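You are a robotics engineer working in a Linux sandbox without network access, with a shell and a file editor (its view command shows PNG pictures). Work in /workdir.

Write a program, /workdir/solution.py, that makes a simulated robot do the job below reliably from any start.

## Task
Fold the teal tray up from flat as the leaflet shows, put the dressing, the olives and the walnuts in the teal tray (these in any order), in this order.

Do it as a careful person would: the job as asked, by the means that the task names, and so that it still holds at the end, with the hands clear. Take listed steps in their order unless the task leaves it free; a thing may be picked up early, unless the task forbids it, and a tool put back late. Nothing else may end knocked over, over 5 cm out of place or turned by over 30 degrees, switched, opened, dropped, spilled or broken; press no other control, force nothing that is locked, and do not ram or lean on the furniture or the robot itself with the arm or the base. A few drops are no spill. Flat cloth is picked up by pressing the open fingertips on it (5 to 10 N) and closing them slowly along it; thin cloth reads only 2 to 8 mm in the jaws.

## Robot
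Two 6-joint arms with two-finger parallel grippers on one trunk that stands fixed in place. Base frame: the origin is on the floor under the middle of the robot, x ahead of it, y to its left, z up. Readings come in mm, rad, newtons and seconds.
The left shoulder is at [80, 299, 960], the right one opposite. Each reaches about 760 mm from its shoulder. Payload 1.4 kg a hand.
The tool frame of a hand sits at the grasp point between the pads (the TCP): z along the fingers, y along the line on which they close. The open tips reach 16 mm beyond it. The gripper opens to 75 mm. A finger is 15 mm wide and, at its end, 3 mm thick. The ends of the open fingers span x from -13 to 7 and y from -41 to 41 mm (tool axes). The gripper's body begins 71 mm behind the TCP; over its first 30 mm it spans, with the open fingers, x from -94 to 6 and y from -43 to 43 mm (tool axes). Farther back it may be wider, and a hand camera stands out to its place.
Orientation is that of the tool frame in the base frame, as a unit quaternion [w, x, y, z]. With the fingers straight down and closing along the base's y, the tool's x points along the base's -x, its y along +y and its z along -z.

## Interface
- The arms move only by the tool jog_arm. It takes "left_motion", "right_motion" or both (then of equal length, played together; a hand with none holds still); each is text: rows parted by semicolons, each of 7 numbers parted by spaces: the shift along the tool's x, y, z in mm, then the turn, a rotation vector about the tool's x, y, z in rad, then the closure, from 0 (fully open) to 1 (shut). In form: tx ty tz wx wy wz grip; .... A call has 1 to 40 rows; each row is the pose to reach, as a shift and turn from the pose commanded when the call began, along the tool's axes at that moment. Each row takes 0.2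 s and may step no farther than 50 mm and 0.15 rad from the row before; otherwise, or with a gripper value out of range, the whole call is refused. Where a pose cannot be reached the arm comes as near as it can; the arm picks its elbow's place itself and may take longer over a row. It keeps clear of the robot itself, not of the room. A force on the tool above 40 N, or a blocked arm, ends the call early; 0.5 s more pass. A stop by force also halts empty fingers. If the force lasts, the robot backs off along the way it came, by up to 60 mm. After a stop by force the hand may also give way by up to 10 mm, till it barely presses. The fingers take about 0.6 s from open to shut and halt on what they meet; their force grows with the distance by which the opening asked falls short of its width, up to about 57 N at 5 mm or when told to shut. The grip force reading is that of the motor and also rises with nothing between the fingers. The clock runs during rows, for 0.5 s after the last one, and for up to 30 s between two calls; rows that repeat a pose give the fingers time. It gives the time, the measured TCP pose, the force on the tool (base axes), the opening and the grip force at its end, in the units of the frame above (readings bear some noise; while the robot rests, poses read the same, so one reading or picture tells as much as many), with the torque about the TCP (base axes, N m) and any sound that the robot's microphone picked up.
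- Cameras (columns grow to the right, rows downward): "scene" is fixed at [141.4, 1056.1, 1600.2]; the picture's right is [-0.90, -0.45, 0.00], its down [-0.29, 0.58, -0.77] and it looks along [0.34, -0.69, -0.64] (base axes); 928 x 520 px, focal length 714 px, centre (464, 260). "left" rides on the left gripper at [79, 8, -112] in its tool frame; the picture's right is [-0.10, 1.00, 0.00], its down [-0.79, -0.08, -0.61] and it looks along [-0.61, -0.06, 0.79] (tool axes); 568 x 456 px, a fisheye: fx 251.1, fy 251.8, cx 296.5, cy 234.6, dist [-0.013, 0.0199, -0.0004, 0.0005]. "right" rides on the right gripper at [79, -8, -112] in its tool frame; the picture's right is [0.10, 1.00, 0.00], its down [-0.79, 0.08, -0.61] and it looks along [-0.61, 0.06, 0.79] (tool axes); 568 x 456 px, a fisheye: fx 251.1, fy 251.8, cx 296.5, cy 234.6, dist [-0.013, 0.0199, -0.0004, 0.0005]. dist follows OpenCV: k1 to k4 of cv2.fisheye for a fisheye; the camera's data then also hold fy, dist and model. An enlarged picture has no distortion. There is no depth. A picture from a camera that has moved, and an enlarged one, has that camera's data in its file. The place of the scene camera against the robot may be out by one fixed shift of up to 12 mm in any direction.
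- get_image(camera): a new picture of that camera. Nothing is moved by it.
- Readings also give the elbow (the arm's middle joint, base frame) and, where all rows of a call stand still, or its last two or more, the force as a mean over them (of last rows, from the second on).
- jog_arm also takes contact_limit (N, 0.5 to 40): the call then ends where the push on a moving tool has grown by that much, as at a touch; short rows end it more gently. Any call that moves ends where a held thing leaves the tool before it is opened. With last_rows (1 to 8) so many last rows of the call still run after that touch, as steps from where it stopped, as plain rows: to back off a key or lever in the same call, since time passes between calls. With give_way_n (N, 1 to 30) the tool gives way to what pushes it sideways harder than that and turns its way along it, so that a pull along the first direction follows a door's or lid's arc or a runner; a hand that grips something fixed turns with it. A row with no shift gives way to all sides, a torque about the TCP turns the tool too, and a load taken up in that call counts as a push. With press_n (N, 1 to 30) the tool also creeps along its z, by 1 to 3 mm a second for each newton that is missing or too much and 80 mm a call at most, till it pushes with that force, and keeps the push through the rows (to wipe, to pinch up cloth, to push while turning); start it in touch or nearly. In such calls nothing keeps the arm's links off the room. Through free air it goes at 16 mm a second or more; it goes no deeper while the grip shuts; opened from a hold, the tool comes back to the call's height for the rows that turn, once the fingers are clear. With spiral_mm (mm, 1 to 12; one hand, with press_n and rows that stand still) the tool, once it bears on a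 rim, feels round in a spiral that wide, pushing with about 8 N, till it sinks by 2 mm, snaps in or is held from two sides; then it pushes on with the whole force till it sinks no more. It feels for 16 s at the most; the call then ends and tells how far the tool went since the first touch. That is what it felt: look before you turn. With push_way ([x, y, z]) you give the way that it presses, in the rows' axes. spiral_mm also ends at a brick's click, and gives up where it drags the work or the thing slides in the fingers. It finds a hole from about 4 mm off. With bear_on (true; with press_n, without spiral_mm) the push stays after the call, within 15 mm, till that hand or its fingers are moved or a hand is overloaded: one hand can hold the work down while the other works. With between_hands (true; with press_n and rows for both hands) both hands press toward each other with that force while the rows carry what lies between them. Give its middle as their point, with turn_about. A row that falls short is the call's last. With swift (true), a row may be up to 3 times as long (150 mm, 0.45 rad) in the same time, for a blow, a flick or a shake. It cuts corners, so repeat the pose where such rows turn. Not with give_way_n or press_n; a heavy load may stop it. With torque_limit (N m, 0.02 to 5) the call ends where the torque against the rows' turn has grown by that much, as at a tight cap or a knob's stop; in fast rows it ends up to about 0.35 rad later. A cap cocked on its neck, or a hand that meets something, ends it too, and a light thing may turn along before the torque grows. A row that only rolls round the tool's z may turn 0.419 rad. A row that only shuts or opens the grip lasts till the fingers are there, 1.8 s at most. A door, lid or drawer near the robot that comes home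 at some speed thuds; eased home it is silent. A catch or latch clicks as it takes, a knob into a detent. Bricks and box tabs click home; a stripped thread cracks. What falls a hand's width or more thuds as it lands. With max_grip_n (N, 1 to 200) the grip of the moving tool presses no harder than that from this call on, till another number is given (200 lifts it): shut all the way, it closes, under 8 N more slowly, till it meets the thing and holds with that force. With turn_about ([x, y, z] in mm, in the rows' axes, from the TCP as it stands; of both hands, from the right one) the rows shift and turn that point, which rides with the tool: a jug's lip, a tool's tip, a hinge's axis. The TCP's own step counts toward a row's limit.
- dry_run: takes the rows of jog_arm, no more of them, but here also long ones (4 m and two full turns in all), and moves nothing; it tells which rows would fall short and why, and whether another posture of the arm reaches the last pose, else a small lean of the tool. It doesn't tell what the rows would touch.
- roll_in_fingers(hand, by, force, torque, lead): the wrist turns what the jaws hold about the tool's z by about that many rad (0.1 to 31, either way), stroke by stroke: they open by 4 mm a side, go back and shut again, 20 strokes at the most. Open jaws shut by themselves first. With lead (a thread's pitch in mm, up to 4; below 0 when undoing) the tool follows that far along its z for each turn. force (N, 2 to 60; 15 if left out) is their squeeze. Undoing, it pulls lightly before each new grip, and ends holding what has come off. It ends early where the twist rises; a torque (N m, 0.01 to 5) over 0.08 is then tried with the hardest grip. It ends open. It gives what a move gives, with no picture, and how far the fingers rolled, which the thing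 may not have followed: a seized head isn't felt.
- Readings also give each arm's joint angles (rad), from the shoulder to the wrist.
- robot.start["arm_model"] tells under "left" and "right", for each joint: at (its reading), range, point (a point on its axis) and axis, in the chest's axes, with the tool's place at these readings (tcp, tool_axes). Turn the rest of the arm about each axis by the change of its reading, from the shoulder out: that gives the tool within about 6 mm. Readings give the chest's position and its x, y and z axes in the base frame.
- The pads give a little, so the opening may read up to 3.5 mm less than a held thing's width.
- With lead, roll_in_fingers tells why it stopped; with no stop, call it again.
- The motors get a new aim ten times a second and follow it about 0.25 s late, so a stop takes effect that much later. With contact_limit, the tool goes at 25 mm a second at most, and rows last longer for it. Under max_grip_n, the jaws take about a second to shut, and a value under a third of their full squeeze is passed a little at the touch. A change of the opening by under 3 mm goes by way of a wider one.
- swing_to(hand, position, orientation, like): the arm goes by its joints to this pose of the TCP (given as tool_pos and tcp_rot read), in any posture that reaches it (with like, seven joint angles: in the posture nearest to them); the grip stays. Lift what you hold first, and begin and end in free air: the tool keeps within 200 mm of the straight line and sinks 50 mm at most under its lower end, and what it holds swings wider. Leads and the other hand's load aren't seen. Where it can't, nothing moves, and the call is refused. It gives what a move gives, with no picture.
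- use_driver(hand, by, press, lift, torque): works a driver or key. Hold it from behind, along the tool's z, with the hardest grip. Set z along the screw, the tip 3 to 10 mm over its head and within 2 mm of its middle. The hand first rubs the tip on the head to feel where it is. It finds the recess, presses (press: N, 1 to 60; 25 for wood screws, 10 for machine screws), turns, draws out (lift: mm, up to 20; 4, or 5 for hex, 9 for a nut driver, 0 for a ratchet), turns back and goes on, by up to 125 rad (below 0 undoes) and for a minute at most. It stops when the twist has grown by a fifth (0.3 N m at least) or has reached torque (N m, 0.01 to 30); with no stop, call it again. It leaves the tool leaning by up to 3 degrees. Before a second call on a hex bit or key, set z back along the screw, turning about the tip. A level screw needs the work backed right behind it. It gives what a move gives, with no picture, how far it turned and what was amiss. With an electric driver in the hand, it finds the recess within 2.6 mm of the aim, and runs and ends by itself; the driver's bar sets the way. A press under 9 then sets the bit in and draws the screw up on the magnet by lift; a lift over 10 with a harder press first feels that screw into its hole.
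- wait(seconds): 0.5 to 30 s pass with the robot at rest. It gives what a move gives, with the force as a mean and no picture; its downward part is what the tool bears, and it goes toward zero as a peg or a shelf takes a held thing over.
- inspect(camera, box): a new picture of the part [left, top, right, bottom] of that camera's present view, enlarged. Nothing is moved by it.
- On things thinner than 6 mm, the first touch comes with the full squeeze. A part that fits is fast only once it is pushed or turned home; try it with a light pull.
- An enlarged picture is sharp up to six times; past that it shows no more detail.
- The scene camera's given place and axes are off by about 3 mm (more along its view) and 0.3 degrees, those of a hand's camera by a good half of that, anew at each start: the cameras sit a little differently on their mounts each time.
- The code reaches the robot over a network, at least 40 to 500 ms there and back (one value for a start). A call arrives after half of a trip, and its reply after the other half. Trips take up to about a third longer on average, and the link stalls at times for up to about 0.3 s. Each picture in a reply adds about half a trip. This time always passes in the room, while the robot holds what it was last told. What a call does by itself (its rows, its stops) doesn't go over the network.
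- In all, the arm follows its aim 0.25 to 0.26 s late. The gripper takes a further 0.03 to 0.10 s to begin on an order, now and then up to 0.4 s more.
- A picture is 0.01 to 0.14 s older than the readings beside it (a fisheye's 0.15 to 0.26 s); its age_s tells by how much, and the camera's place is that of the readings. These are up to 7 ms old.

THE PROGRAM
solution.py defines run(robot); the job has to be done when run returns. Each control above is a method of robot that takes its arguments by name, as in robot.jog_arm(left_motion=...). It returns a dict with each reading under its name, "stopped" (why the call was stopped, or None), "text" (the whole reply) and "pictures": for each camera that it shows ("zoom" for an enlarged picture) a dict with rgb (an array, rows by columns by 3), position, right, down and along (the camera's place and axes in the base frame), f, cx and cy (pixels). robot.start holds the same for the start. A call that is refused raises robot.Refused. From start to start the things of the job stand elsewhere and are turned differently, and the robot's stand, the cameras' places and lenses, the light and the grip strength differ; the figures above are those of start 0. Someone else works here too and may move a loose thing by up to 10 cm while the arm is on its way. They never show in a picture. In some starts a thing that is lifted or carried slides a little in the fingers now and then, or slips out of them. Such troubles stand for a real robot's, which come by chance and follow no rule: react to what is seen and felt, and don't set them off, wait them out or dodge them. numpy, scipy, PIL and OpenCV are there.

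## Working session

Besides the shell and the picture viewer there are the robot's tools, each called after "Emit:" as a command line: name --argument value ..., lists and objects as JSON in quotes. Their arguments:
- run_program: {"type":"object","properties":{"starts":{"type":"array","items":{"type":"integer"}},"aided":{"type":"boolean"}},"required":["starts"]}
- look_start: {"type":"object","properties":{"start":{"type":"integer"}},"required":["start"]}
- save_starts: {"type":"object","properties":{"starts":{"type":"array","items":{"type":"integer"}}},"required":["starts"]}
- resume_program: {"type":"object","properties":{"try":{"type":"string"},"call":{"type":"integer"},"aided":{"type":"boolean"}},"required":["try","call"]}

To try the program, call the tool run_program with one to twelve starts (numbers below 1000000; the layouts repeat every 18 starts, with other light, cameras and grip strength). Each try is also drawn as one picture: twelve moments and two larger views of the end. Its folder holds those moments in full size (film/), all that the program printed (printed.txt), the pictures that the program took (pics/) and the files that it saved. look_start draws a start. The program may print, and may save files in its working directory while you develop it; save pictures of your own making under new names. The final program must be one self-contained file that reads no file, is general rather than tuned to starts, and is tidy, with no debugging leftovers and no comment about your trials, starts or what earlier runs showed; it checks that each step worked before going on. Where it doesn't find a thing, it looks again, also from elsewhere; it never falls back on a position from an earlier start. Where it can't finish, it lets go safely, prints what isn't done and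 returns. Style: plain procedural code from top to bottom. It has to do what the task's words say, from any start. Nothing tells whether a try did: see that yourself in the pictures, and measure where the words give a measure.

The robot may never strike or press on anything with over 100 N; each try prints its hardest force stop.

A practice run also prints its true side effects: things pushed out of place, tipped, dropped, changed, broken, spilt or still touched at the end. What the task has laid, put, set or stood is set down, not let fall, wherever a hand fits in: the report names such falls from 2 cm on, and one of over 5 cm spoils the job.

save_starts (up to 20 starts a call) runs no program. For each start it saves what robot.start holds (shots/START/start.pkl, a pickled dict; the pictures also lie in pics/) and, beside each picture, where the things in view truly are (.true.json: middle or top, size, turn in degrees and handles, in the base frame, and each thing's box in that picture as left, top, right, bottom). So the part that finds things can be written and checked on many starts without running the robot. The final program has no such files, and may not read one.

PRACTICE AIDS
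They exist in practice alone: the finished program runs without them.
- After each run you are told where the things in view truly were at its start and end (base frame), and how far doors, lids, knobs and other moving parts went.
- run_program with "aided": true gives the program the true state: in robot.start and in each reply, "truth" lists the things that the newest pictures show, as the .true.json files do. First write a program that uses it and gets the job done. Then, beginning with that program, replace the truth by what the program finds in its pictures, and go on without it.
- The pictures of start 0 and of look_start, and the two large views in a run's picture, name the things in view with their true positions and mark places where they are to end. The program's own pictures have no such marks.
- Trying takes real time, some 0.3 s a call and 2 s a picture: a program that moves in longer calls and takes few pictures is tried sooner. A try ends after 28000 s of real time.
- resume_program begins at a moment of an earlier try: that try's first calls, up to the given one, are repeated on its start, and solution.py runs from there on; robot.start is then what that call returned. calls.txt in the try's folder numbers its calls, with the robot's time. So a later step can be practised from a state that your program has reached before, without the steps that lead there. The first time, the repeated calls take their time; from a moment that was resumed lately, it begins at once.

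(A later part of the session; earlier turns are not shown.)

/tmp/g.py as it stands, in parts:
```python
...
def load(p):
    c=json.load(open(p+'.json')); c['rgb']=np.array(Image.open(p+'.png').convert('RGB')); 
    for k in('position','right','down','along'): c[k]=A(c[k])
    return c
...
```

View /workdir/runs/022_start2/film.png

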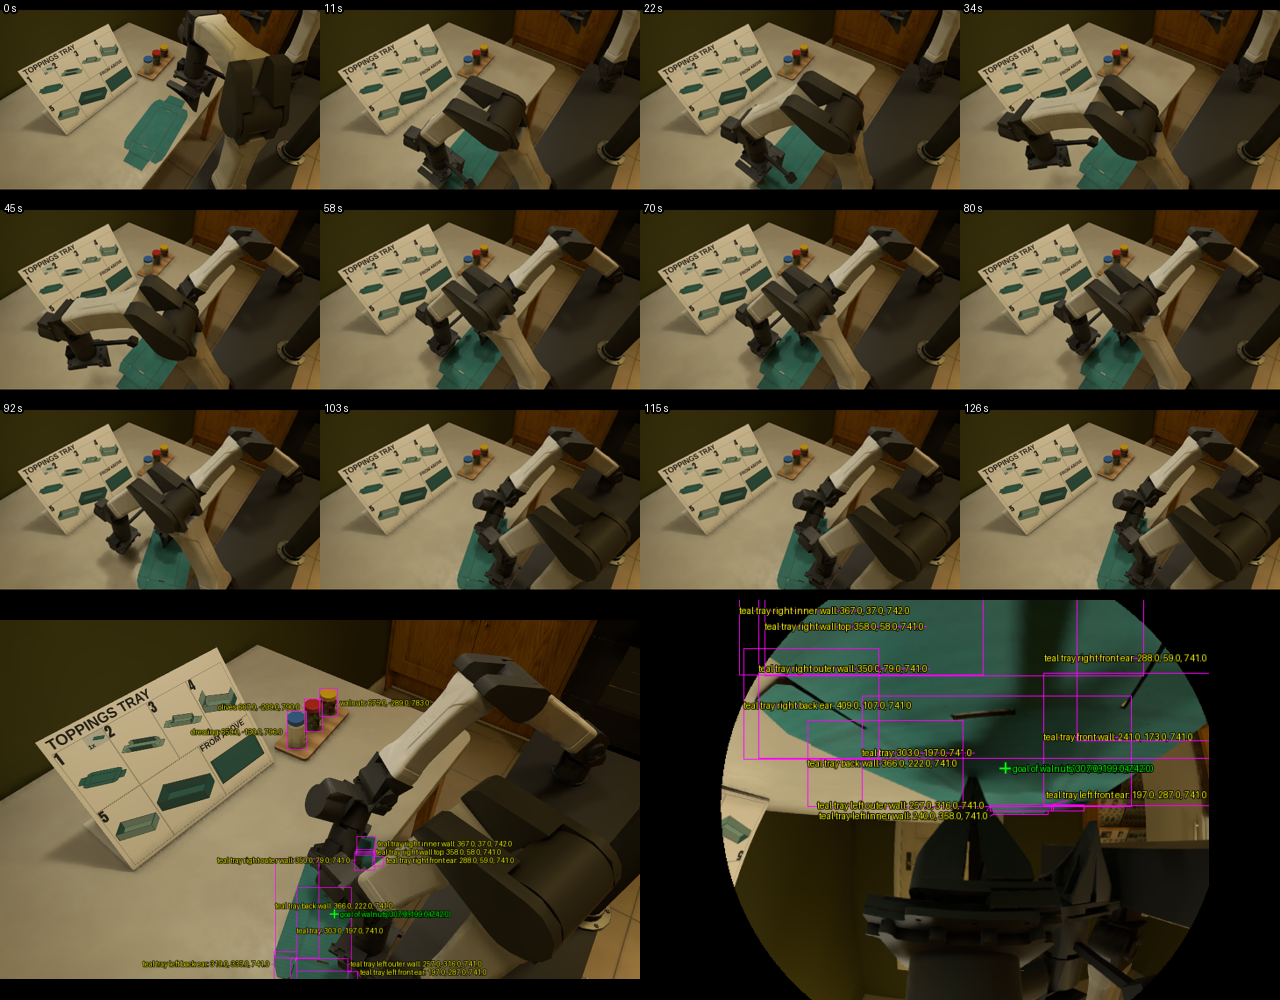

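View /workdir/start0/pics/000_scene.png

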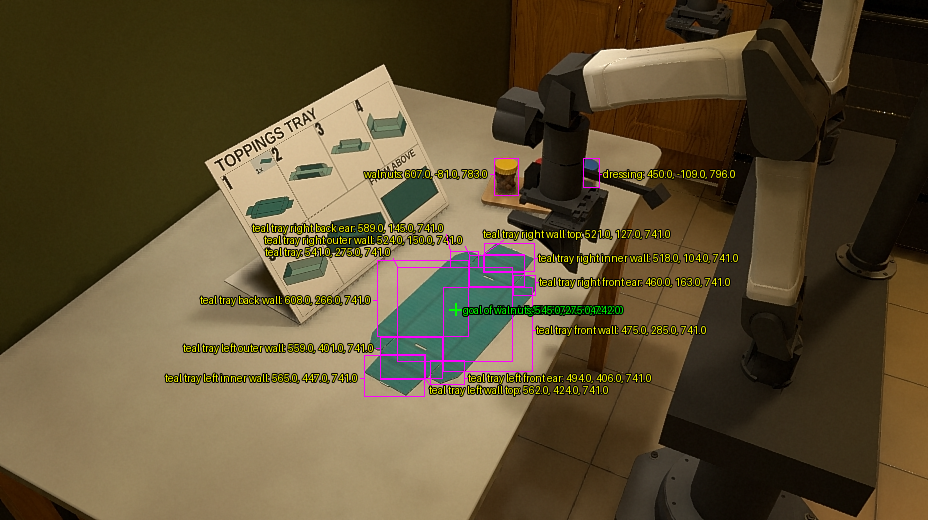

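```bash
cd /workdir; cat runs/022_start17/printed.txt | cut -c1-260 | head -20; cat dev/col.py dev/t2.py; ls; python3 -c "
import json;print(json.dumps(json.load(open('shots/0/pics/000_scene.true.json')))[:5000])"
```

```text
drag [-97.9 185.9] -53.28250766556019
 l tip [150.5  -1.5   1.9] cmd [153.3  -4.6  -2.6] F [-1.  -1.2 14.7] gap 68.9 [442, 24, 741] -36 t0| W 0 0 | +e 0 0 o-0 t-0 i0 | -e 0 -0 o-0 t-0 i?
 l tip [103.7  28.8  11. ] cmd [149.7  -3.5  -1.6] F [-12.1   3.   14.5] gap 67.8 [414, 85, 741] -51 t0| W ? 0 | +e ? ? o? t? i? | -e 0 0 o0 t0 i-0
look left 22 36 0.35 tip in tray [129.8   1.2  68.5] {}
look left 0 None 9 tip in tray [151.1   0.5  12.3] {}
drag [ -6.5 -19.7] -1.3980661677005344
 l tip [149.7  -0.1   3.7] cmd [149.6  -3.4  -1.7] F [ 1.7  0.3 12.7] gap 68.9 [414, 85, 741] -51 t0| W ? 0 | +e ? ? o? t? i? | -e 0 0 o0 t0 i-0
 l tip [166.6  -4.5   5.8] cmd [149.7  -3.5  -1.5] F [ 7.1 -2.8 18.5] gap 68.3 [414, 85, 741] -51 t0| W ? 0 | +e ? ? o? t? i? | -e 0 0 o0 t0 i-0
look left 24 35 0.51 tip in tray [138.8  -5.4  73.4] {}
look left 3 8 0.08 tip in tray [148.9  -2.6  13. ] {}
look left 2 9 0.02 tip in tray [149.8   1.1  11.1] {}
drag [-13.8 -14.2] -7.6107476088438375
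 l tip [149.1   1.6   4.6] cmd [149.8  -3.6  -1.4] F [ 2.4 -0.5 18.1] gap 68.9 [414, 85, 741] -51 t0| W ? 0 | +e ? ? o? t? i? | -e 0 0 o0 t0 i-0
 l tip [159.2   1.7   6. ] cmd [149.7  -3.6  -1.4] F [ 5.7 -0.3 21.9] gap 68.3 [414, 85, 741] -51 t0| W ? 0 | +e ? ? o? t? i? | -e 0 0 o0 t0 i-0
   ! ['right hand out of reach, approached as far as the arm can: row 11 (row 11: joint 4 at its end (1 is at the shoulder); short by 14.0 mm and 0.052 rad)']
hold r tip [-26.3   3.   -0.2] cmd [-53.6  13.8 -30.8] F [ 1.5 -2.5 22.8] gap 0.0 [414, 85, 741] -51 t0| W ? 0 | +e ? ? o? t? i? | -e 0 0 o0 t-0 i-0
look left 5 9 0.75 tip in tray [ 30.7 -94.2  30.6] {}
look left 5 9 0.69 tip in tray [ 28.5 -93.    4.7] {}
look left 4 10 0.72 tip in tray [ 28.  -94.2   3.9] {}
look left 4 11 0.03 tip in tray [ 27.8 -93.9   4. ] {}
from scipy.spatial import cKDTree
def capsule(p,q,r,d=12):
    p=A(p,float);q=A(q,float);n=max(2,int(np.linalg.norm(q-p)/d)+1)
    return np.c_[np.linspace(p,q,n),np.full(n,r)]
def handballs(gap=0):
    b=[]
    for s in(1,-1):
        for z,x0,t in[(15,-9,2.4),(8,-14,3.5),(0,-22,5),(-15,-36,8),(-30,-50,13),(-45,-70,20),(-60,-92,26)]:
            b.append(capsule([5.5-t/2,s*(gap/2+t/2),z],[x0+t/2,s*(gap/2+t/2),z],t/2,max(3,t/2)))
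    for y in np.linspace(-35,35,6): b.append(capsule([-84,y,-81],[-5,y,-81],12.5))
    b+=[capsule([-44,0,-110],[-44,0,-170],31),capsule([-10,0,-115],[80,0,-128],8,8),[[88,0,-121,23]]]
    return np.concatenate(b)
def balls(h,q,gap=0):
    T,P,X=S.arm[h].fk(q); b=handballs(gap); b=np.c_[xf(T,b[:,:3]),b[:,3]]
    return np.concatenate([b,capsule(P[4]+X[4]*8,P[4]+X[4]*32,38),capsule(P[4]+X[4]*10,P[3],33),capsule(P[3]-X[3]*12,P[3]+X[3]*12,36),capsule(P[3],P[2]+unit(np.cross(X[2],P[3]-P[2]))*50,34),capsule(P[2],P[1],45)])
def clearance(a,b):
    return (np.linalg.norm(a[:,None,:3]-b[None,:,:3],axis=2)-a[:,None,3]-b[None,:,3]).min()
def solve(h,T):
    arm=S.arm[h]; p=xf(T,[-44,0,-166]); a=-np.arctan2(p[1]-arm.pt[0][1],p[0]-60)
    best=None
    for r in(0,1.5,-1.5):
        q,e=arm.ik(T,[a,0.6,1.5,0.8,1.57,r])
        if best is None or e<best[1]: best=q,e
        if e<0.1: break
    q,e=best
    return q,e,np.minimum(q-arm.rng[:,0],arm.rng[:,1]-q).min()

def brief(h,r):
    q,e,m=r; return 'X' if e>0.5 else 'el%.2f j5 %.2f j6 %.2f j7 %.2f'%(q[2],q[3],q[4],q[5])
def check(TL,TR,gl=0,gr=0):
    a=solve('left',TL); b=solve('right',TR); bl=balls('left',a[0],gl); br=balls('right',b[0],gr)
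    return 'L[%s] R[%s] clear %.0f'%(brief('left',a),brief('right',b),clearance(bl,br))
for f in('lib','vis','col'): exec(open(f+'.py').read())
S.arm={h:Arm(MODEL[h]) for h in('left','right')}
for r in(300,350,400,440,470,490,510,525): print(r,brief('left',solve('left',tip([60+r-44,300,740],DOWN))))
B=pose([442,24,740],Rz(144)); print('s17',brief('left',solve('left',B@tip([0,-92,0],lean(180,0)))))
for xc,yc in((370,120),(370,230),(415,120),(415,230)):
    B=pose([xc,yc,740],Rz(90)); print(xc,yc)
    for s in(-1,1):
        TR=B@tip([-25,-10*s,0],lean(0,48,0))
        for az in(0,180):
            print(' wall',s,'az',az,check(B@tip([25,92*s,0],lean(az,0)),TR),'|',[check(B@tip([u,v*s,z],lean(az,0)),TR).split()[-1] for u,v,z in((25,55,30),(50,55,30),(90,55,30),(90,20,15))])
    TR=B@tip([-25,0,0],lean(0,48,0))
    for u,z in((200,0),(85,15)): print(' Lend',check(B@tip([u,0,z],lean(-90,0)),TR,30))
    TL=B@tip([25,0,0],lean(180,48,0))
    for le in(0,15,30):
      for u,z in((200,0),(85,15)): print(' Rend',le,check(TL,B@tip([-u,0,z],lean(-90,le)),0,30))
__pycache__
dev
mont.py
pics
runs
shots
solution.py
start0
{"time_s": 0.0, "things": [{"name": "teal tray", "centre": [541.0, 275.0, 741.0], "size": [211.0, 92.0, 2.0], "yaw": -98.0, "tilt": 0, "foot_top_z": [740.0, 742.0], "box": [397, 267, 512, 361]}, {"name": "dressing", "centre": [450.0, -109.0, 796.0], "size": [48.0, 48.0, 88.0], "yaw": 48.0, "tilt": 0, "foot_top_z": [752.0, 840.0], "box": [583, 158, 599, 187]}, {"name": "teal tray inside", "top": [545.0, 275.0, 742.0], "size": [172.0, 66.0], "yaw": -98.0}, {"name": "olives", "centre": [528.0, -95.0, 790.0], "size": [48.0, 48.0, 76.0], "yaw": 56.0, "tilt": 0, "foot_top_z": [752.0, 828.0]}, {"name": "walnuts", "centre": [607.0, -81.0, 783.0], "size": [48.0, 48.0, 62.0],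 "yaw": 64.0, "tilt": 0, "foot_top_z": [752.0, 814.0], "box": [494, 158, 518, 195]}, {"name": "teal tray front wall", "centre": [475.0, 285.0, 741.0], "moves": "turns", "axis": [0.14, 0.99, 0.0], "pivot": [496.0, 282.0, 741.0], "now": -0.0, "shut_open": [90.0, 0.0], "box": [443, 287, 532, 371]}, {"name": "teal tray right front ear", "centre": [460.0, 163.0, 741.0], "handles": [[462.0, 148.0, 741.0]], "moves": "turns", "axis": [-0.99, 0.14, 0.0], "pivot": [460.0, 182.0, 741.0], "now": 0.0, "shut_open": [90.0, 0.0], "box": [513, 275, 535, 295]}, {"name": "teal tray left front ear", "centre": [494.0, 406.0, 741.0], "handles": [[499.0, 420.0, 741.0]], "moves": "turns", "axis": [0.99, -0.14, 0.0], "pivot": [489.0, 387.0, 741.0], "now": 0.0, "shut_open": [90.0, 0.0], "box": [430, 360, 464, 384]}, {"name": "teal tray right outer wall", "centre": [524.0, 150.0, 741.0], "moves": "turns", "axis": [-0.99, 0.14, 0.0], "pivot": [527.0, 171.0, 741.0], "now": 0.0, "shut_open": [90.0, 0.0], "box": [469, 255, 524, 286]}, {"name": "teal tray right wall top", "centre": [521.0, 127.0, 741.0], "moves": "turns", "axis": [-0.99, 0.14, 0.0], "pivot": [521.0, 129.0, 741.0], "now": -0.0, "shut_open": [90.0, 0.0], "box": [483, 254, 524, 272]}, {"name": "teal tray right inner wall", "centre": [518.0, 104.0, 741.0], "handles": [[516.0, 91.0, 741.0]], "moves": "turns", "axis": [-0.99, 0.14, 0.0], "pivot": [520.0, 124.0, 741.0], "now": -0.0, "shut_open": [90.0, 0.0], "box": [484, 243, 534, 271]}, {"name": "teal tray left outer wall", "centre": [559.0, 401.0, 741.0], "moves": "turns", "axis": [0.99, -0.14, 0.0], "pivot": [556.0, 380.0, 741.0], "now": 0.0, "shut_open": [90.0, 0.0], "box": [380, 337, 442, 378]}, {"name": "teal tray left wall top", "centre": [562.0, 424.0, 741.0], "moves": "turns", "axis":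 [0.99, -0.14, 0.0], "pivot": [562.0, 422.0, 741.0], "now": -0.0, "shut_open": [90.0, 0.0], "box": [380, 354, 425, 379]}, {"name": "teal tray back wall", "centre": [608.0, 266.0, 741.0], "moves": "turns", "axis": [-0.14, -0.99, 0.0], "pivot": [587.0, 269.0, 741.0], "now": -0.0, "shut_open": [90.0, 0.0], "box": [377, 260, 468, 336]}, {"name": "teal tray left inner wall", "centre": [565.0, 447.0, 741.0], "handles": [[567.0, 459.0, 741.0]], "moves": "turns", "axis": [0.99, -0.14, 0.0], "pivot": [562.0, 427.0, 741.0], "now": -0.0, "shut_open": [90.0, 0.0], "box": [364, 355, 424, 396]}, {"name": "teal tray right back ear", "centre": [589.0, 145.0, 741.0], "handles": [[583.0, 131.0, 741.0]], "moves": "turns", "axis": [-0.99, 0.14, 0.0], "pivot": [594.0, 164.0, 741.0], "now": 0.0, "shut_open": [90.0, 0.0], "box": [450, 251, 478, 267]}]}
```

```bash
cd /workdir/dev; for i in 4 5 6 7 9; do echo "== e$i"; cat e$i.py; done; for r in 008 009 010 011 012 013 014; do echo "== $r"; grep -n "def run" -A3 ../runs/${r}_start2/solution.py | tail -2 | cut -c1-150; done
```

```text
== e4
def run(robot):
    init(robot)
    B=trayframe(); S.B={'left':B,'right':B}
    go(left=tip([300,380,900],DOWN))
    R=lean(-45,30)
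    go(right=[(tip([330,-150,900],lean(30,25)),1),B@tip([-70,0,40],R)],hold=2); sync(); B=look('right')
    go(right=B@tip([-70,0,8],R),hold=1); sync(); B=look('right')
    go(right=B@tip([-70,0,-9],R),step=4,hold=1); tshow('right')
    h='left'
    for name,p,d,R,over in [('back',(60,-88),(0,1),Rx(0)@lean(180,10),20),
                           ('front',(60,88),(0,-1),Rx(8)@lean(180,10),20),
                           ('end',(193,-25),(-1,0),lean(180,0,-90),20)]:
        off=(-2,0,16)
        p=A(p,float);d=A(d,float)
        P=lambda s,z:S.B[h]@tip([*(p+d*s),z],R,off)
        go(left=[(P(-10,70),1),P(-10,10)],hold=1); sync(h); look(h,tag=name)
        go(left=P(-6,4),hold=1); sync(h); tshow(h)
        go(left=P(-6,-1),step=2,hold=1); tshow(h); look(h)
        go(left=[P(over,0),P(over,4)],step=3,hold=1); tshow(h)
        go(left=[P(over,20),P(over+5,28)],step=8); tshow(h)
        pic(h); tshow(h)
        go(left=[P(-10,25),P(-10,80)]); tshow(h)
== e5
def run(robot):
    init(robot)
    B=trayframe(); S.B={'left':B,'right':B}
    h='left'; R0=lean(180,0)
    def P(vc,z,gap,roll,u=30):
        R=Rx(-roll)@R0
        return (S.B[h]@tip([u,vc,z],R),1-gap/75)
    def inner(vi,z,gap,roll): return P(vi-gap/2*np.cos(np.radians(roll)),z+gap/2*np.sin(np.radians(roll)),gap,roll)
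    go(left=[P(-54,70,75,-3),P(-54,14,75,-3)],hold=1); sync(h); look(h,tag='a')
    go(left=P(-54,7,75,-3),hold=1); sync(h); tshow(h)
    go(left=P(-54,-9,75,-3),step=3,hold=1); tshow(h); look(h,tag='b')
    for k in range(1,6):
        go(left=P(-54,-9,75-k*3.5,-3+k*0.6),hold=1); tshow(h); look(h)
    for r,g in[(3,54),(7,52),(14,50),(22,48)]:
        go(left=inner(-27,-9,g,r),turn=0.05); tshow(h,r)
    pic(h)
    go(left=inner(-27,-9,60,22),hold=1); tshow(h,'rel')
    go(left=P(-56,80,70,0))
    pic(h); tshow(h)
== e6
def hold(h,u,v,R,depth=9):
    go(**{h:[(S.B[h]@tip([u,v,60],R),1),S.B[h]@tip([u,v,16],R)]},hold=1); sync(h); B=look(h)
    go(**{h:B@tip([u,v,7],R)},hold=1); sync(h)
    go(**{h:B@tip([u,v,2-depth],R)},step=4,hold=1); tshow(h)
def run(robot):
    init(robot)
    B=trayframe(); S.B={'left':B,'right':B}
    go(left=tip([400,400,900],DOWN),right=(tip([330,-150,900],lean(30,25)),1))
    hold('right',30,25,lean(-50,40),11)
    h='left'; R=lean(180,0)
    P=lambda v,z,u=35:S.B[h]@tip([u,v,z],R)
    go(left=[(P(-98,120,120),1),P(-98,70),P(-98,10)],hold=1); sync(h); look(h,tag='a')
    go(left=P(-94,4),hold=1); sync(h); tshow(h)
    go(left=P(-94,-1),step=2,hold=1); tshow(h); look(h)
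    go(left=[P(-64,-1),P(-64,3)],step=3,hold=1); tshow(h); look(h)
    go(left=[P(-64,12)],step=5); tshow(h)
    go(left=[P(-64,20)],step=5); tshow(h)
    go(left=[P(-64,27)],step=5); tshow(h)
    pic(h); tshow(h)
    go(left=[P(-100,27)],step=10,hold=1); tshow(h)
    go(left=[P(-100,80)]); tshow(h)
== e7
def hold(h,u,v,R,depth=9):
    go(**{h:[(S.B[h]@tip([u,v,70],R),1),S.B[h]@tip([u,v,35],R)]},hold=1); sync(h); B=look(h)
    go(**{h:B@tip([u,v,10],R)},hold=1); sync(h); B=look(h)
    go(**{h:B@tip([u,v,5],R)},hold=1); sync(h)
    go(**{h:B@tip([u,v,2-depth],R)},step=4,hold=1); tshow(h)
def run(robot):
    init(robot)
    B=trayframe(); S.B={'left':B,'right':B}
    go(left=tip([400,400,900],DOWN),right=(tip([330,-150,900],lean(30,25)),1))
    hold('right',20,-5,lean(-50,40),14)
    h='left'; R=lean(180,0)
    P=lambda v,z,u=35:S.B[h]@tip([u,v,z],R)
    go(left=[(P(-98,120,120),1),P(-98,70),P(-98,14)],hold=1); sync(h); look(h,tag='a')
    ok=False
    for over,n in[(15,2),(25,2),(35,2),(25,1),(25,4)]:
        go(left=P(-95,4),hold=1); sync(h); look(h)
        go(left=P(-92,-1.5),step=3,hold=1); tshow(h,'down')
        rows=[P(-88+over*.5,-1.5),P(-88+over,-1.)]+[P(-88+over+8*(k/n)**2,-1+21*k/n) for k in range(1,n+1)]
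        go(left=rows,step=50); tshow(h,'lift %d %d'%(over,n))
        if tang()[('wall',-1)]>10: ok=True; break
        go(left=[P(-100,22),P(-98,10)]); tshow(h,'back')
    if not ok: return
    pic(h)
    for v in(-55,-45,-35,-27,-20):
        go(left=P(v,22),step=8); tshow(h,'push %d'%v)
        go(left=P(-85,22),step=20); tshow(h,'   free')
    pic(h); zoom(S.B[h][:3,3],150)
== e9
def run(robot):
    init(robot)
    B=trayframe(); S.B={'left':B,'right':B}
    go(left=tip([400,400,900],DOWN),right=(tip([330,-150,900],lean(30,25)),1))
    hold('right',-10,-10,lean(-35,42))
    h='left'; R=lean(180,0)
    P=lambda v,z,u=55:S.B[h]@tip([u,v,z],R)
    go(left=[(P(-98,120,120),1),P(-98,70),P(-98,14)],hold=1); sync(h); look(h,tag='a')
    ok=False
    for over,n in[(25,1),(35,1),(30,1),(35,2),(25,1)]:
        go(left=P(-95,4),hold=1); sync(h); look(h)
        go(left=P(-92,-1.5),step=3,hold=1)
        rows=[P(-88+over*.5,-1.5),P(-88+over,-1.)]+[P(-88+over+8*(k/n)**2,-1+21*k/n) for k in range(1,n+1)]
        go(left=rows,step=50); tshow(h,'lift %d %d'%(over,n))
        if tang()[('wall',-1)]>20: ok=True; break
        go(left=[P(-100,22),P(-98,10)]); tshow(h,'back')
    if not ok: return
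    go(left=[P(-100,22),P(-100,22,90)]); tshow(h,'free')
    go(right=up(S.cmd['right'],40)); hold('right',-80,0,lean(-35,42))
    P=lambda v,z,u=85:S.B[h]@tip([u,v,z],R)
    go(left=P(-95,5))
    for v,z in((-62,8),(-50,20),(-40,28),(-28,30),(-18,28),(-12,18),(-12,5)):
        go(left=[P(-70,min(z,20)),P(min(v,-42),max(z,30) if v>-42 else z),P(v,z)],step=8); tshow(h,'push %d'%v)
        if v>-20: pic(h)
        go(left=[P(min(v,-42),max(z,30) if v>-42 else z),P(-85,min(z,20))],step=20); tshow(h,'   free')
    took(robot.wait(seconds=20)); tshow(h,'wait')
    pic(h); zoom(S.B[h][:3,3],150)
== 008
267-    B=trayframe(); S.B={'left':B,'right':B}
268-    h='left'; R0=lean(180,0)
== 009
267-    B=trayframe(); S.B={'left':B,'right':B}
268-    h='left'; R0=lean(180,0)
== 010
267-    B=trayframe(); S.B={'left':B,'right':B}
268-    h='left'; R0=lean(180,0)
== 011
271-    B=trayframe(); S.B={'left':B,'right':B}
272-    go(left=tip([400,400,900],DOWN),right=(tip([330,-150,900],lean(30,25)),1))
== 012
272-    B=trayframe(); S.B={'left':B,'right':B}
273-    go(left=tip([400,400,900],DOWN),right=(tip([330,-150,900],lean(30,25)),1))
== 013
277-    B=trayframe(); S.B={'left':B,'right':B}
278-    for h,p,R in[('left',[450,400],DOWN),('right',[400,-300],DOWN),('right',[450,-250],lean(20,35)),('left',[380,430],lean(-60,35,180))]:
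== 014
277-    for h,p,R in[('left',[450,400],DOWN),('right',[450,-350],lean(20,35)),('left',[380,430],lean(-60,35,180))]:
278-        go(**{h:[(tip([*p,840],R),1),tip([*p,765],R)]},hold=1)
```

```bash
cd /workdir/dev; for i in 10 11 12; do echo "== e$i"; cat e$i.py; done; cut -c1-200 ../runs/021_start17/printed.txt | tail -22; tail -3 ../runs/021_start17/calls.txt | cut -c1-200
```

```text
== e10
def run(robot):
    init(robot)
    B=trayframe(); S.B={'left':B,'right':B}; S.a={('wall',-1):16}
    go(left=up(S.cmd['left'],60)); go(left=tr(0,70,0)@S.cmd['left'],right=up(S.cmd['right'],60),hold=1); sync()
    hold('right',-85,-10,lean(-25,42),25)
    h='left'; R=lean(90,20,180)
    P=lambda v,z,u=45:S.B[h]@tip([u,v,z],R,(4,0,16))
    go(left=[P(-100,50),P(-100,14)],hold=1); look(h,[('wall',-1)],tag='a')
    go(left=P(-95,3)); k=('wall',-1)
    for p in[(-70,2),(-62,6),(-58,11),(-52,16),(-46,20),(-40,24)]:
        go(left=P(*p),step=6); tshow(h,'lift')
    pic(h)
    if tang()[k]<45: return
    def arc(a,r=32,extra=12):
        a=np.radians(a); return P(-46-r*np.cos(a)+(extra-3)*np.sin(a),r*np.sin(a)-extra*0.2*max(0,-np.cos(a)))
    for a in(90,105,120,140,160):
        go(left=[arc(x) for x in range(70,a+1,5)],step=8); tshow(h,'push %d'%a)
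        if a>100: pic(h)
        go(left=[arc(x) for x in range(a,59,-10)]+[P(-85,12)],step=20); tshow(h,'   free')
        go(left=[P(-60,12),P(-48,20)],step=8)
    go(left=P(-90,15))
    took(robot.wait(seconds=20)); tshow(h,'wait')
    pic(h); zoom(S.B[h][:3,3],150)
== e11
def run(robot):
    init(robot)
    B=trayframe(); S.B={'left':B,'right':B}
    h='left'; R=lean(180,0); k=('wall',-1)
    P=lambda v,z,u=0:S.B[h]@tip([u,v,z],R)
    go(left=(P(-130,140),1),right=(B@tip([0,60,160],lean(-90,40,90)),1))
    hold('right',0,15,lean(-90,40,90),28)
    go(left=[P(-98,70),P(-98,14)],hold=1); sync(h); look(h,tag='a')
    ok=False
    for over,n in[(25,2),(25,1),(35,2),(35,1),(35,2)]:
        go(left=P(-95,4),hold=1); sync(h); look(h)
        go(left=P(-92,-1.5),step=3,hold=1)
        rows=[P(-88+over*.5,-1.5),P(-88+over,-1.)]+[P(-88+over+8*(i/n)**2,-1+21*i/n) for i in range(1,n+1)]
        go(left=rows,step=50); tshow(h,'lift %d %d'%(over,n))
        if tang()[k]>20: ok=True; break
        go(left=[P(-100,22),P(-98,10)]); tshow(h,'back')
    if not ok: return
    pic(h)
    def arc(a,r=32,extra=12):
        a=np.radians(a); return P(-46-r*np.cos(a)+(extra-3)*np.sin(a),r*np.sin(a)-extra*0.2*max(0,-np.cos(a)))
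    go(left=P(-45,24),step=5); tshow(h,'on')
    for a in(90,105,120,140,160):
        go(left=[arc(x,26 if x<100 else 32) for x in range(80,a+1,5)],step=8); tshow(h,'push %d'%a)
        if a>100: pic(h)
        go(left=[arc(x) for x in range(a,79,-10)]+[P(-60,20),P(-90,12)],step=20); tshow(h,'   free')
        go(left=[P(-58,12),P(-48,22)],step=8)
    go(left=P(-90,15))
    took(robot.wait(seconds=20)); tshow(h,'wait')
    pic(h); zoom(S.B[h][:3,3],150)
== e12
def run(robot):
    init(robot)
    B=trayframe(); S.B={'left':B,'right':B}
    h='left'; R=lean(180,0); k=('wall',-1); S.a={k:7}
    P=lambda v,z,u=0:S.B[h]@tip([u,v,z],R)
    go(left=P(-98,12),hold=1); sync(h); look(h,[k])
    go(left=P(-95,4),hold=1); look(h,[k])
    go(left=[P(-92,0),P(-60,0)],step=6); tshow(h); look(h,[k])
    z=0
    while tang()[k]<48 and z<45:
        z+=6; go(left=P(-60+z/2.5,z)); tshow(h,'lift'); S.a[k]=tang()[k]; look(h,[k])
    if tang()[k]<45: return
    def arc(a,r=30,extra=12):
        a=np.radians(a); return P(-46-r*np.cos(a)+(extra-3)*np.sin(a),r*np.sin(a)-extra*0.2*max(0,-np.cos(a)))
    go(left=P(-40,z-3),step=5); tshow(h,'on')
    for a in(90,105,120,140,160):
        go(left=[arc(x,26 if x<100 else 32) for x in range(80,a+1,5)],step=8); tshow(h,'push %d'%a)
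        if a>100: pic(h)
        go(left=[arc(x) for x in range(a,79,-10)]+[P(-60,20),P(-90,12)],step=20); tshow(h,'   free')
        go(left=[P(-58,12),P(-48,22)],step=8)
    go(left=P(-90,15))
    took(robot.wait(seconds=20)); tshow(h,'wait')
    pic(h); zoom(S.B[h][:3,3],150)
 l tip [ -6.8 -93.    8.1] cmd [ -6.8 -93.    8.1] F [-0.9 -0.5  1.3] gap 0.0 [441, 23, 741] -36 t0| W 0 7 | +e 0 0 o0 t-0 i? | -e 0 0 o0 t-0 i-0
look left 83 84 0.24 tip in tray [ -0.1 -98.5   8.4] tilt [ 1.4  1.9 -1. ] {('wall', -1): 13}
lift l tip [-10.9 -86.5  13.1] cmd [ -0.  -57.6   6. ] F [ 3.4 -7.9  7.9] gap 0.0 [441, 23, 741] -36 t0| W 0 4 | +e 0 0 o0 t-0 i? | -e 0 0 o0 t-0 i-0
look left 69 71 0.18 tip in tray [  0.1 -91.    6.5] tilt [-0.4  0.6 -0.9] {('wall', -1): 3}
lift l tip [ 14.3 -83.2  13.2] cmd [  0.  -55.2  12. ] F [ -2.6 -10.    0.1] gap 0.0 [441, 23, 741] -36 t0| W 0 28 | +e 0 0 o0 t-0 i? | -e 0 0 o0 t-0 i-0
look left 70 70 0.24 tip in tray [  1.1 -85.2  16.5] tilt [ 1.3  1.3 -0.9] {('wall', -1): 29}
lift l tip [ -1.2 -85.7  18.5] cmd [  0.  -52.8  18. ] F [ 5.4 -7.   0.2] gap 0.0 [441, 23, 741] -36 t0| W 0 27 | +e 0 0 o0 t-0 i? | -e 0 0 o0 t-0 i-0
look left 67 68 0.19 tip in tray [ -0.6 -87.7  17.1] tilt [ 0.9  2.2 -1. ] {('wall', -1): 26}
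lift l tip [  3.6 -77.4  27.1] cmd [  0.  -50.4  24. ] F [-4.6 -9.1  4.5] gap 0.0 [441, 23, 741] -36 t0| W 0 50 | +e 0 0 o0 t-0 i? | -e 0 0 o0 t-0 i-0
look left 65 72 0.42 tip in tray [ -0.5 -76.8  30.7] tilt [ 1.3  1.  -0.4] {('wall', -1): 48}
on l tip [  0.2 -78.2  27.1] cmd [ -0. -40.  21.] F [  0.1 -11.9   7.6] gap 0.0 [441, 23, 741] -36 t0| W 0 46 | +e 0 0 o0 t-0 i? | -e 0 0 o0 t-0 i-0
push 90 l tip [  0.7 -75.3  30.3] cmd [ -0. -37.  26.] F [ -1.7 -10.4   6.9] gap 0.0 [441, 23, 741] -36 t0| W 0 51 | +e 0 0 o0 t-0 i? | -e 0 0 o0 t-0 i-0
   free l tip [  1.9 -91.9  10.5] cmd [ -0. -90.  12.] F [ 2.8 -0.4  0.3] gap 0.0 [441, 23, 741] -36 t0| W 0 24 | +e 0 0 o0 t-0 i? | -e 0 0 o0 t-0 i-0
push 105 l tip [  2.8 -40.8  30.9] cmd [ -0.  -29.   30.3] F [ 5.4 -3.3  2.2] gap 0.0 [441, 23, 741] -36 t0| W 0 111 | +e 0 0 o0 t-0 i? | -e 0 0 o0 t-0 i-0
   free l tip [  3.1 -91.   11. ] cmd [ -0. -90.  12.] F [7.  0.8 1. ] gap 0.0 [441, 23, 741] -36 t0| W 0 56 | +e 0 0 o0 t-0 i? | -e 0 0 o0 t-0 i-0
push 120 l tip [  1.5 -33.4  25.7] cmd [ -0.  -22.2  26.5] F [-5.2 -3.4  0.3] gap 0.0 [441, 23, 741] -36 t0| W 0 128 | +e 0 0 o0 t-0 i-0 | -e 0 0 o0 t-0 i?
   free l tip [  2.1 -91.7  10.3] cmd [ -0. -90.  12.] F [6.2 1.1 0.2] gap 0.0 [441, 23, 741] -36 t0| W 0 66 | +e 0 0 o0 t-0 i? | -e 0 0 o0 t-0 i-0
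push 140 l tip [  2.4 -26.3  21.9] cmd [  0.  -15.7  18.7] F [-2.8 -3.5  5.1] gap 0.0 [441, 23, 741] -36 t0| W 0 141 | +e 0 -6 o0 t-0 i-0 | -e 0 -6 o0 t-0 i?
   free l tip [  3.6 -91.5  10.8] cmd [ -0. -90.  12.] F [ 3.5  1.  -0.5] gap 0.0 [441, 23, 741] -36 t0| W 0 76 | +e 0 -1 o0 t-0 i? | -e 0 -1 o0 t-0 i-0
push 160 l tip [  2.9 -23.   17.9] cmd [ -0.  -12.9   8.7] F [ 0.7 -2.8 11.3] gap 0.0 [441, 23, 741] -36 t0| W 0 148 | +e 0 -23 o0 t-0 i-0 | -e 0 -23 o0 t-0 i?
   free l tip [  3.4 -89.9  11.6] cmd [ -0. -90.  12.] F [ 3.5 -0.   0.1] gap 0.0 [441, 23, 741] -36 t0| W 0 84 | +e 0 -12 o0 t-0 i? | -e 0 -12 o0 t-0 i-0
wait l tip [  2.5 -89.4  14.2] cmd [ -0. -90.  15.] F [ 0.2  0.2 -0.3] gap 0.0 [441, 23, 741] -36 t0| W 0 83 | +e 0 -12 o0 t-0 i? | -e 0 -12 o0 t-0 i-0
79 150.3 s get_image
80 150.6 s get_image
81 150.8 s inspect
```

```bash
cd /workdir; for r in 008 009 010; do echo == $r; cut -c1-170 runs/${r}_start2/printed.txt | head -24; done; ls runs/010_start2/pics | head -30; cat dev/e3.py
```

```text
== 008
look left 127 127 0.16 tip in tray [ 29.7 -57.7  14.4] tilt [-1.3  0.6 -0.3] {}
 l tip [ 29.7 -55.    5.3] cmd [ 29.7 -55.    5.3] F [-0.6  0.5  0.8] gap 75.0 [413, 118, 741] -82 t0| W -0 -0 | +e 0 0 o0 t-0 i-0 | -e 0 0 o0 t-0 i?
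 l tip [ 30.7 -54.7   2.1] cmd [ 30.  -54.9  -1.6] F [-2.  -1.4  7.9] gap 74.8 [413, 118, 741] -82 t0| W -0 -0 | +e 0 0 o0 t-0 i-0 | -e 0 0 o0 t-0 i?
look left 110 110 0.13 tip in tray [ 29.6 -53.3   2.9] tilt [-1.4  0.8 -0.1] {}
 l tip [ 30.1 -56.7   2.2] cmd [ 30.  -54.9  -1.3] F [-0.5  3.3  7.5] gap 64.6 [413, 118, 741] -82 t0| W -0 -0 | +e 0 0 o0 t-0 i-0 | -e 0 0 o0 t-0 i?
look left 108 108 0.17 tip in tray [ 29.5 -56.8   2.2] tilt [-1.4  0.9 -0. ] {}
 l tip [ 30.1 -56.1   2.2] cmd [ 30.  -51.7  -4. ] F [-1.8  1.1 13.9] gap 57.8 [413, 118, 741] -82 t0| W -0 0 | +e 0 0 o0 t-0 i-0 | -e -0 0 o0 t0 i?
look left 112 112 0.2 tip in tray [ 30.3 -56.8   3.4] tilt [-1.4  0.9 -0.1] {}
8 l tip [ 30.3 -56.1   5.9] cmd [ 30.  -52.7  -1.1] F [-3.3  1.8 18. ] gap 55.9 [413, 118, 741] -82 t0| W -0 0 | +e 0 0 o0 t-0 i-0 | -e -0 0 o0 t0 i?
16 l tip [ 30.2 -55.2   9.6] cmd [ 30.  -51.    2.4] F [-2.4  0.6 17. ] gap 53.4 [414, 118, 741] -82 t0| W 0 0 | +e 0 0 o0 t-0 i-0 | -e -0 0 o0 t0 i?
24 l tip [ 30.4 -54.6  12.6] cmd [ 30.  -48.8   5.6] F [-2.2  6.  17.8] gap 51.8 [415, 119, 741] -82 t0| W 0 0 | +e 0 0 o0 t-0 i-0 | -e 0 0 o0 t0 i?
32 l tip [ 29.9 -53.6  16.7] cmd [ 30.  -46.2   8.2] F [-1.9  3.  11.9] gap 50.0 [416, 119, 741] -82 t0| W 0 0 | +e 0 0 o0 t-0 i-0 | -e 0 0 o0 t0 i?
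rel l tip [ 29.9 -58.2  19. ] cmd [ 30.  -50.4  10.9] F [-0.4  3.7  9.8] gap 59.8 [417, 119, 741] -82 t0| W 0 0 | +e 0 0 o0 t-0 i-0 | -e 0 0 o0 t0 i?
back l tip [ 30.8 -67.4   3. ] cmd [ 30. -65.  -2.] F [-2.8 -1.8 12.2] gap 70.0 [417, 119, 741] -82 t0| W 0 0 | +e 0 0 o0 t-0 i-0 | -e 0 0 o0 t-0 i?
 l tip [ 32.7 -69.2  76.9] cmd [ 30. -71.  80.] F [-1.  -0.7 -2.5] gap 70.1 [416, 119, 741] -82 t0| W 0 0 | +e 0 0 o0 t-0 i-0 | -e 0 0 o0 t-0 i?
== 009
look left 126 126 0.13 tip in tray [ 31.1 -56.   14.1] tilt [-1.4  0.7 -0.1] {}
 l tip [ 30.  -53.4   5.7] cmd [ 30.  -53.4   5.7] F [-0.6  0.6  0.9] gap 75.0 [413, 118, 741] -82 t0| W -0 -0 | +e 0 0 o0 t-0 i-0 | -e 0 0 o0 t-0 i?
 l tip [ 29.6 -54.9   2.5] cmd [ 30.  -54.4   0.4] F [-2.1 -1.9  6.7] gap 74.8 [413, 118, 741] -82 t0| W -0 -0 | +e 0 0 o0 t-0 i-0 | -e 0 0 o0 t-0 i?
look left 115 115 0.17 tip in tray [ 29.4 -54.1   3.4] tilt [-1.5  0.8 -0. ] {}
 l tip [ 28.4 -51.3   1.6] cmd [ 30.  -41.4   0.4] F [-1.5 -1.9  6.6] gap 75.0 [413, 118, 741] -82 t0| W -0 -0 | +e 0 0 o0 t-0 i-0 | -e 0 0 o0 t-0 i?
look left 111 111 0.12 tip in tray [ 29.6 -53.8   1.5] tilt [-1.4  1.2 -0.3] {}
 l tip [ 28.8 -54.2   1. ] cmd [ 30.  -44.9  -0.2] F [ 0.5 -0.2  5.5] gap 70.8 [413, 118, 741] -82 t0| W 0 0 | +e 0 0 o0 t-0 i-0 | -e 0 0 o0 t-0 i?
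look left 106 106 0.16 tip in tray [ 29.3 -54.4   1.4] tilt [-1.4  1.3 -0.4] {}
 l tip [ 29.  -54.1   1.3] cmd [ 30.  -45.9  -0.8] F [-0.9 -3.4  8.5] gap 68.6 [413, 118, 741] -82 t0| W 0 1 | +e 0 0 o0 t-0 i-0 | -e 0 0 o0 t-0 i?
look left 104 104 0.2 tip in tray [ 29.4 -53.6   1.7] tilt [-1.5  1.2 -0.4] {}
 l tip [ 29.3 -54.1   1.8] cmd [ 30.  -46.9  -1.5] F [-1.2 -3.9 10.5] gap 64.7 [412, 117, 741] -82 t0| W 0 2 | +e 0 0 o0 t-0 i-0 | -e 0 0 o0 t-0 i?
look left 106 106 0.15 tip in tray [ 29.3 -55.8   1.6] tilt [-1.5  1.  -0.1] {}
 l tip [ 29.6 -56.    2. ] cmd [ 30.  -47.9  -2.2] F [-1.5 -3.4 12.1] gap 61.0 [410, 117, 741] -82 t0| W 0 2 | +e 0 0 o0 t-0 i-0 | -e 0 0 o0 t-0 i?
look left 108 108 0.18 tip in tray [ 29.2 -57.6   2.2] tilt [-1.5  0.9 -0.1] {}
 l tip [ 29.7 -56.4   2.4] cmd [ 30.  -48.9  -3. ] F [-2.2 -2.7 14.8] gap 57.7 [410, 117, 741] -82 t0| W 0 1 | +e 0 0 o0 t-0 i-0 | -e -0 0 o0 t-0 i?
look left 111 112 0.19 tip in tray [ 29.2 -55.9   3. ] tilt [-1.4  0.9 -0. ] {}
 l tip [ 29.9 -54.7   3.2] cmd [ 30.  -49.9  -3.9] F [-2.1 -1.8 15.4] gap 53.6 [410, 117, 741] -82 t0| W 0 1 | +e 0 0 o0 t-0 i-0 | -e -0 0 o0 t-0 i?
look left 105 105 0.24 tip in tray [ 29.3 -54.1   3.2] tilt [-1.3  0.9  0. ] {}
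8 l tip [ 30.7 -54.3   4.7] cmd [ 30.  -56.2  -1.5] F [-0.9  2.9 16.9] gap 50.6 [411, 118, 741] -82 t0| W 0 1 | +e 0 0 o0 t-0 i-0 | -e -0 0 o0 t-0 i?
16 l tip [ 30.6 -53.7   7.8] cmd [ 30.  -54.    1.6] F [-3.5  4.3 20.1] gap 48.2 [412, 118, 741] -82 t0| W 0 1 | +e 0 0 o0 t-0 i-0 | -e 0 0 o0 t-0 i?
24 l tip [ 30.2 -53.8  10.7] cmd [ 30.  -51.5   4.2] F [-1.1  5.7 18.4] gap 44.5 [415, 118, 741] -82 t0| W 0 1 | +e 0 0 o0 t-0 i-0 | -e 0 0 o0 t-0 i?
rel l tip [ 30.4 -61.1  14. ] cmd [ 30.  -58.3   7.2] F [-0.8  6.8 18.3] gap 59.3 [415, 118, 741] -82 t0| W 0 1 | +e 0 0 o0 t-0 i-0 | -e 0 0 o0 t-0 i?
 l tip [ 30.9 -71.3  77.9] cmd [ 30. -71.  80.] F [2.5 2.9 0.1] gap 69.7 [415, 118, 741] -82 t0| W 0 1 | +e 0 0 o0 t-0 i-0 | -e 0 0 o0 t-0 i?
== 010
look left 127 128 0.12 tip in tray [ 31.1 -55.1  17.3] tilt [-1.3  0.7 -0.2] {}
 l tip [ 30.5 -54.2   7.1] cmd [ 30.5 -54.2   7.1] F [-0.9  0.   0.5] gap 75.0 [413, 118, 741] -82 t0| W -0 -0 | +e 0 0 o0 t-0 i-0 | -e 0 0 o0 t-0 i?
 l tip [ 30.5 -54.4   0.3] cmd [ 30. -54.  -9.] F [-0.4  3.5 15.2] gap 74.6 [413, 118, 741] -82 t0| W -0 -0 | +e 0 0 o0 t-0 i-0 | -e 0 0 o0 t-0 i?
look left 114 114 0.12 tip in tray [ 30.1 -54.1   1.9] tilt [-1.5  1.  -0.1] {}
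 l tip [ 30.3 -55.6   0.9] cmd [ 30. -54.  -9.] F [-2.5  2.5 18.6] gap 71.4 [413, 118, 741] -82 t0| W -0 -0 | +e 0 0 o0 t-0 i-0 | -e 0 0 o0 t-0 i?
look left 109 109 0.13 tip in tray [ 30.1 -55.7   1.3] tilt [-1.5  1.1 -0. ] {}
 l tip [ 30.2 -56.4   1.1] cmd [ 30. -54.  -9.] F [-4.2 -2.  20.3] gap 68.2 [415, 118, 741] -82 t0| W 0 0 | +e 0 0 o0 t-0 i-0 | -e 0 0 o0 t-0 i?
look left 111 111 0.23 tip in tray [ 30.1 -54.7   1.1] tilt [-1.5  1.1 -0.2] {}
   ! ['stops so far: 1, the hardest at 40 N', 'stopped in row 2 (left hand): the force on the tool passed its limit at 40 N (the readings are from after the stop); the co
 l tip [ 30.3 -55.2   4.1] cmd [ 30.3 -55.2   4.1] F [-1.   0.3  2. ] gap 64.2 [414, 118, 741] -82 t0| W 0 1 | +e 0 0 o1 t-0 i-0 | -e 0 0 o0 t-0 i?
look left 107 107 0.12 tip in tray [ 30.4 -56.2   1.2] tilt [-1.3  0.6  0.2] {}
   ! ['stops so far: 1, the hardest at 40 N']
 l tip [ 30.6 -56.1  -0.8] cmd [ 30. -54.  -9.] F [-3.3 -3.8 18.5] gap 61.1 [413, 118, 741] -82 t0| W 0 1 | +e 0 0 o0 t-0 i-0 | -e 0 0 o0 t-0 i?
look left 109 109 0.18 tip in tray [ 30.3 -58.1   1.5] tilt [-1.4  0.8  0.4] {}
   ! ['stops so far: 1, the hardest at 40 N']
 l tip [ 31.4 -57.4   0.7] cmd [ 30. -54.  -9.] F [-4.  -3.4 22.3] gap 58.1 [412, 118, 741] -82 t0| W 0 1 | +e 0 0 o0 t-0 i-0 | -e 0 0 o0 t-0 i?
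look left 110 111 0.18 tip in tray [ 30.4 -59.3   1.9] tilt [-1.3  1.1  0.6] {}
   ! ['stops so far: 1, the hardest at 40 N']
3 l tip [ 30.7 -58.1   3.1] cmd [ 30.  -54.   -7.6] F [-3.2 -0.2 23.7] gap 53.9 [412, 118, 741] -82 t0| W 0 0 | +e 0 1 o0 t-0 i-0 | -e 0 0 o0 t-0 i?
   ! ['stops so far: 1, the hardest at 40 N']
7 l tip [ 30.3 -57.1   5.2] cmd [ 30.  -52.8  -5.8] F [-2.7  1.5 23.8] gap 51.4 [413, 118, 741] -82 t0| W 0 0 | +e 0 1 o0 t-0 i-0 | -e 0 0 o0 t-0 i?
   ! ['stops so far: 1, the hardest at 40 N']
14 l tip [ 29.8 -57.1   8.2] cmd [ 30.  -51.3  -3. ] F [-2.8  4.1 25.6] gap 49.9 [413, 118, 741] -82 t0| W 0 0 | +e 0 1 o0 t-0 i-0 | -e 0 0 o0 t-0 i?
   ! ['stops so far: 1, the hardest at 40 N']
000_left.json
000_left.png
000_right.json
000_right.png
000_scene.json
000_scene.png
003_left.json
003_left.png
007_left.json
007_left.png
009_left.json
009_left.png
011_left.json
011_left.png
014_left.json
014_left.png
016_left.json
016_left.png
018_left.json
018_left.png
024_left.json
024_left.png
028_left.json
028_left.png
def run(robot):
    init(robot)
    B=trayframe(); S.B={'left':B,'right':B}
    go(left=tip([300,380,900],DOWN))
    R=lean(-45,30)
    go(right=[(tip([330,-150,900],lean(30,25)),1),B@tip([-70,0,40],R)],hold=2); sync(); B=look('right',tag='r')
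    go(right=B@tip([-70,0,8],R),hold=1); sync(); B=look('right',tag='r2')
    go(right=B@tip([-70,0,-7],R),step=4,hold=1); tshow('right')
    h='left'
    # front wall is at v=+88 (toward the robot); back wall at v=-88
    for name,p,d,R,off in [('back',(60,-88),(0,1),Rz(0)@DOWN,(-2,0,16)),
                           ('front',(60,88),(0,-1),lean(-90,15),(-2,0,16)),
                           ('end',(193,-25),(-1,0),lean(180,12,-90),(-2,0,16))]:
        if name=='back': R=lean(180,10)@Rz(0)
        p=A(p,float);d=A(d,float)
        P=lambda s,z:S.B[h]@tip([*(p+d*s),z],R,off)
        go(left=[(P(-14,70),1),P(-14,12)],hold=1); sync(h); look(h,tag=name)
        go(left=P(-12,4),hold=1); sync(h); tshow(h)
        go(left=P(-10,-1),step=2,hold=1); tshow(h); look(h)
        go(left=P(7,-1),step=3,hold=1); tshow(h); look(h,tag=name+'1')
        for s,z in[(7,3),(7,7),(8,12),(11,20)]:
            go(left=P(s,z),step=3); tshow(h)
        pic(h)
        go(left=[P(-5,25),P(-10,80)]); tshow(h)
```

```bash
cd /workdir/dev; cat ortho.py; ls ../pics | head -50
```

```text
exec(open('lib.py').read()); exec(open('vis.py').read())
import glob
tiles=[]
for s in range(18):
    st=pickle.load(open(f'../shots/{s}/start.pkl','rb'))
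    tru={}
    for f in glob.glob(f'../shots/{s}/pics/*.true.json'):
        d=json.load(open(f))
        for t in (d if isinstance(d,list) else d.get('things',d)): tru[t['name']]=t
    k=3.6
    xs=np.arange(1050,0,-k); ys=np.arange(750,-600,-k)
    X,Y=np.meshgrid(xs,ys,indexing='ij'); P=np.stack([X,Y,np.full_like(X,740)],-1)
    im=None
    for cam in('scene',):
        c=st['pictures'][cam]; q=project(c,P); im=sample(c['rgb'],q)
    im=(255*(im/255.)**0.7).astype(np.uint8)
    px=lambda p:np.int32(np.stack([(750-A(p)[...,1])/k,(1050-A(p)[...,0])/k],-1))
    t=tru['teal tray']; B=pose([*t['centre'][:2],740],Rz(t['yaw']))
    for nm,T,poly,_ in panels({}): cv2.polylines(im,[px(xf(B,np.c_[poly,np.zeros(len(poly))]))],True,(255,255,0))
    for n in('dressing','olives','walnuts'):
        if n in tru: cv2.circle(im,tuple(px(tru[n]['centre'])),int(24/k),(255,0,0))
    for n in('prep board','tray leaflet'):
        if n in tru:
            t=tru[n]; T=pose(t['centre'],Rz(t['yaw'])); a,b=A(t['size'][:2])/2
            cv2.polylines(im,[px(xf(T,[[a,b,0],[a,-b,0],[-a,-b,0],[-a,b,0]]))],True,(0,0,255))
    for y in(300,-300): cv2.circle(im,tuple(px([60,y])),4,(0,255,0),-1)
    for x in(200,400,600): cv2.line(im,tuple(px([x,20])),tuple(px([x,-20])),(255,255,255))
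    cv2.putText(im,str(s),(5,20),0,0.7,(255,255,255),2)
    tiles.append(im)
    print(s,tru['teal tray']['centre'][:2],tru['teal tray']['yaw']%180,[(tru[n]['centre'][:2],tru[n]['yaw'],tru[n]['size']) for n in('tray leaflet','prep board') if n in tru])
tiles+=[tiles[0]*0]*2
cv2.imwrite('/tmp/m.png',np.vstack([np.hstack(tiles[i:i+5]) for i in range(0,20,5)])[...,::-1])
```

```bash
cd /workdir/dev; python3 ortho.py
```

```text
0 [541.0, 275.0] 82.0 []
1 [381.0, 89.0] 130.0 [([385.0, -248.0], -107.0, [104.0, 240.0, 12.0])]
2 [413.0, 118.0] 98.0 []
3 [507.0, 178.0] 58.0 [([464.0, -145.0], -75.0, [104.0, 240.0, 12.0])]
4 [437.0, 168.0] 117.0 []
5 [330.0, 266.0] 109.0 [([338.0, -179.0], -159.0, [104.0, 240.0, 12.0])]
6 [499.0, 143.0] 133.0 []
7 [329.0, 133.0] 44.0 []
8 [460.0, 258.0] 71.0 []
9 [440.0, 118.0] 82.0 []
10 [375.0, 18.0] 94.0 []
11 [461.0, 333.0] 79.0 [([451.0, -142.0], -80.0, [104.0, 240.0, 12.0])]
12 [459.0, 199.0] 102.0 []
13 [405.0, 236.0] 59.0 []
14 [371.0, -4.0] 104.0 []
15 [482.0, 46.0] 129.0 []
16 [500.0, 98.0] 73.0 [([429.0, -283.0], 22.0, [104.0, 240.0, 12.0])]
17 [442.0, 24.0] 144.0 []
```

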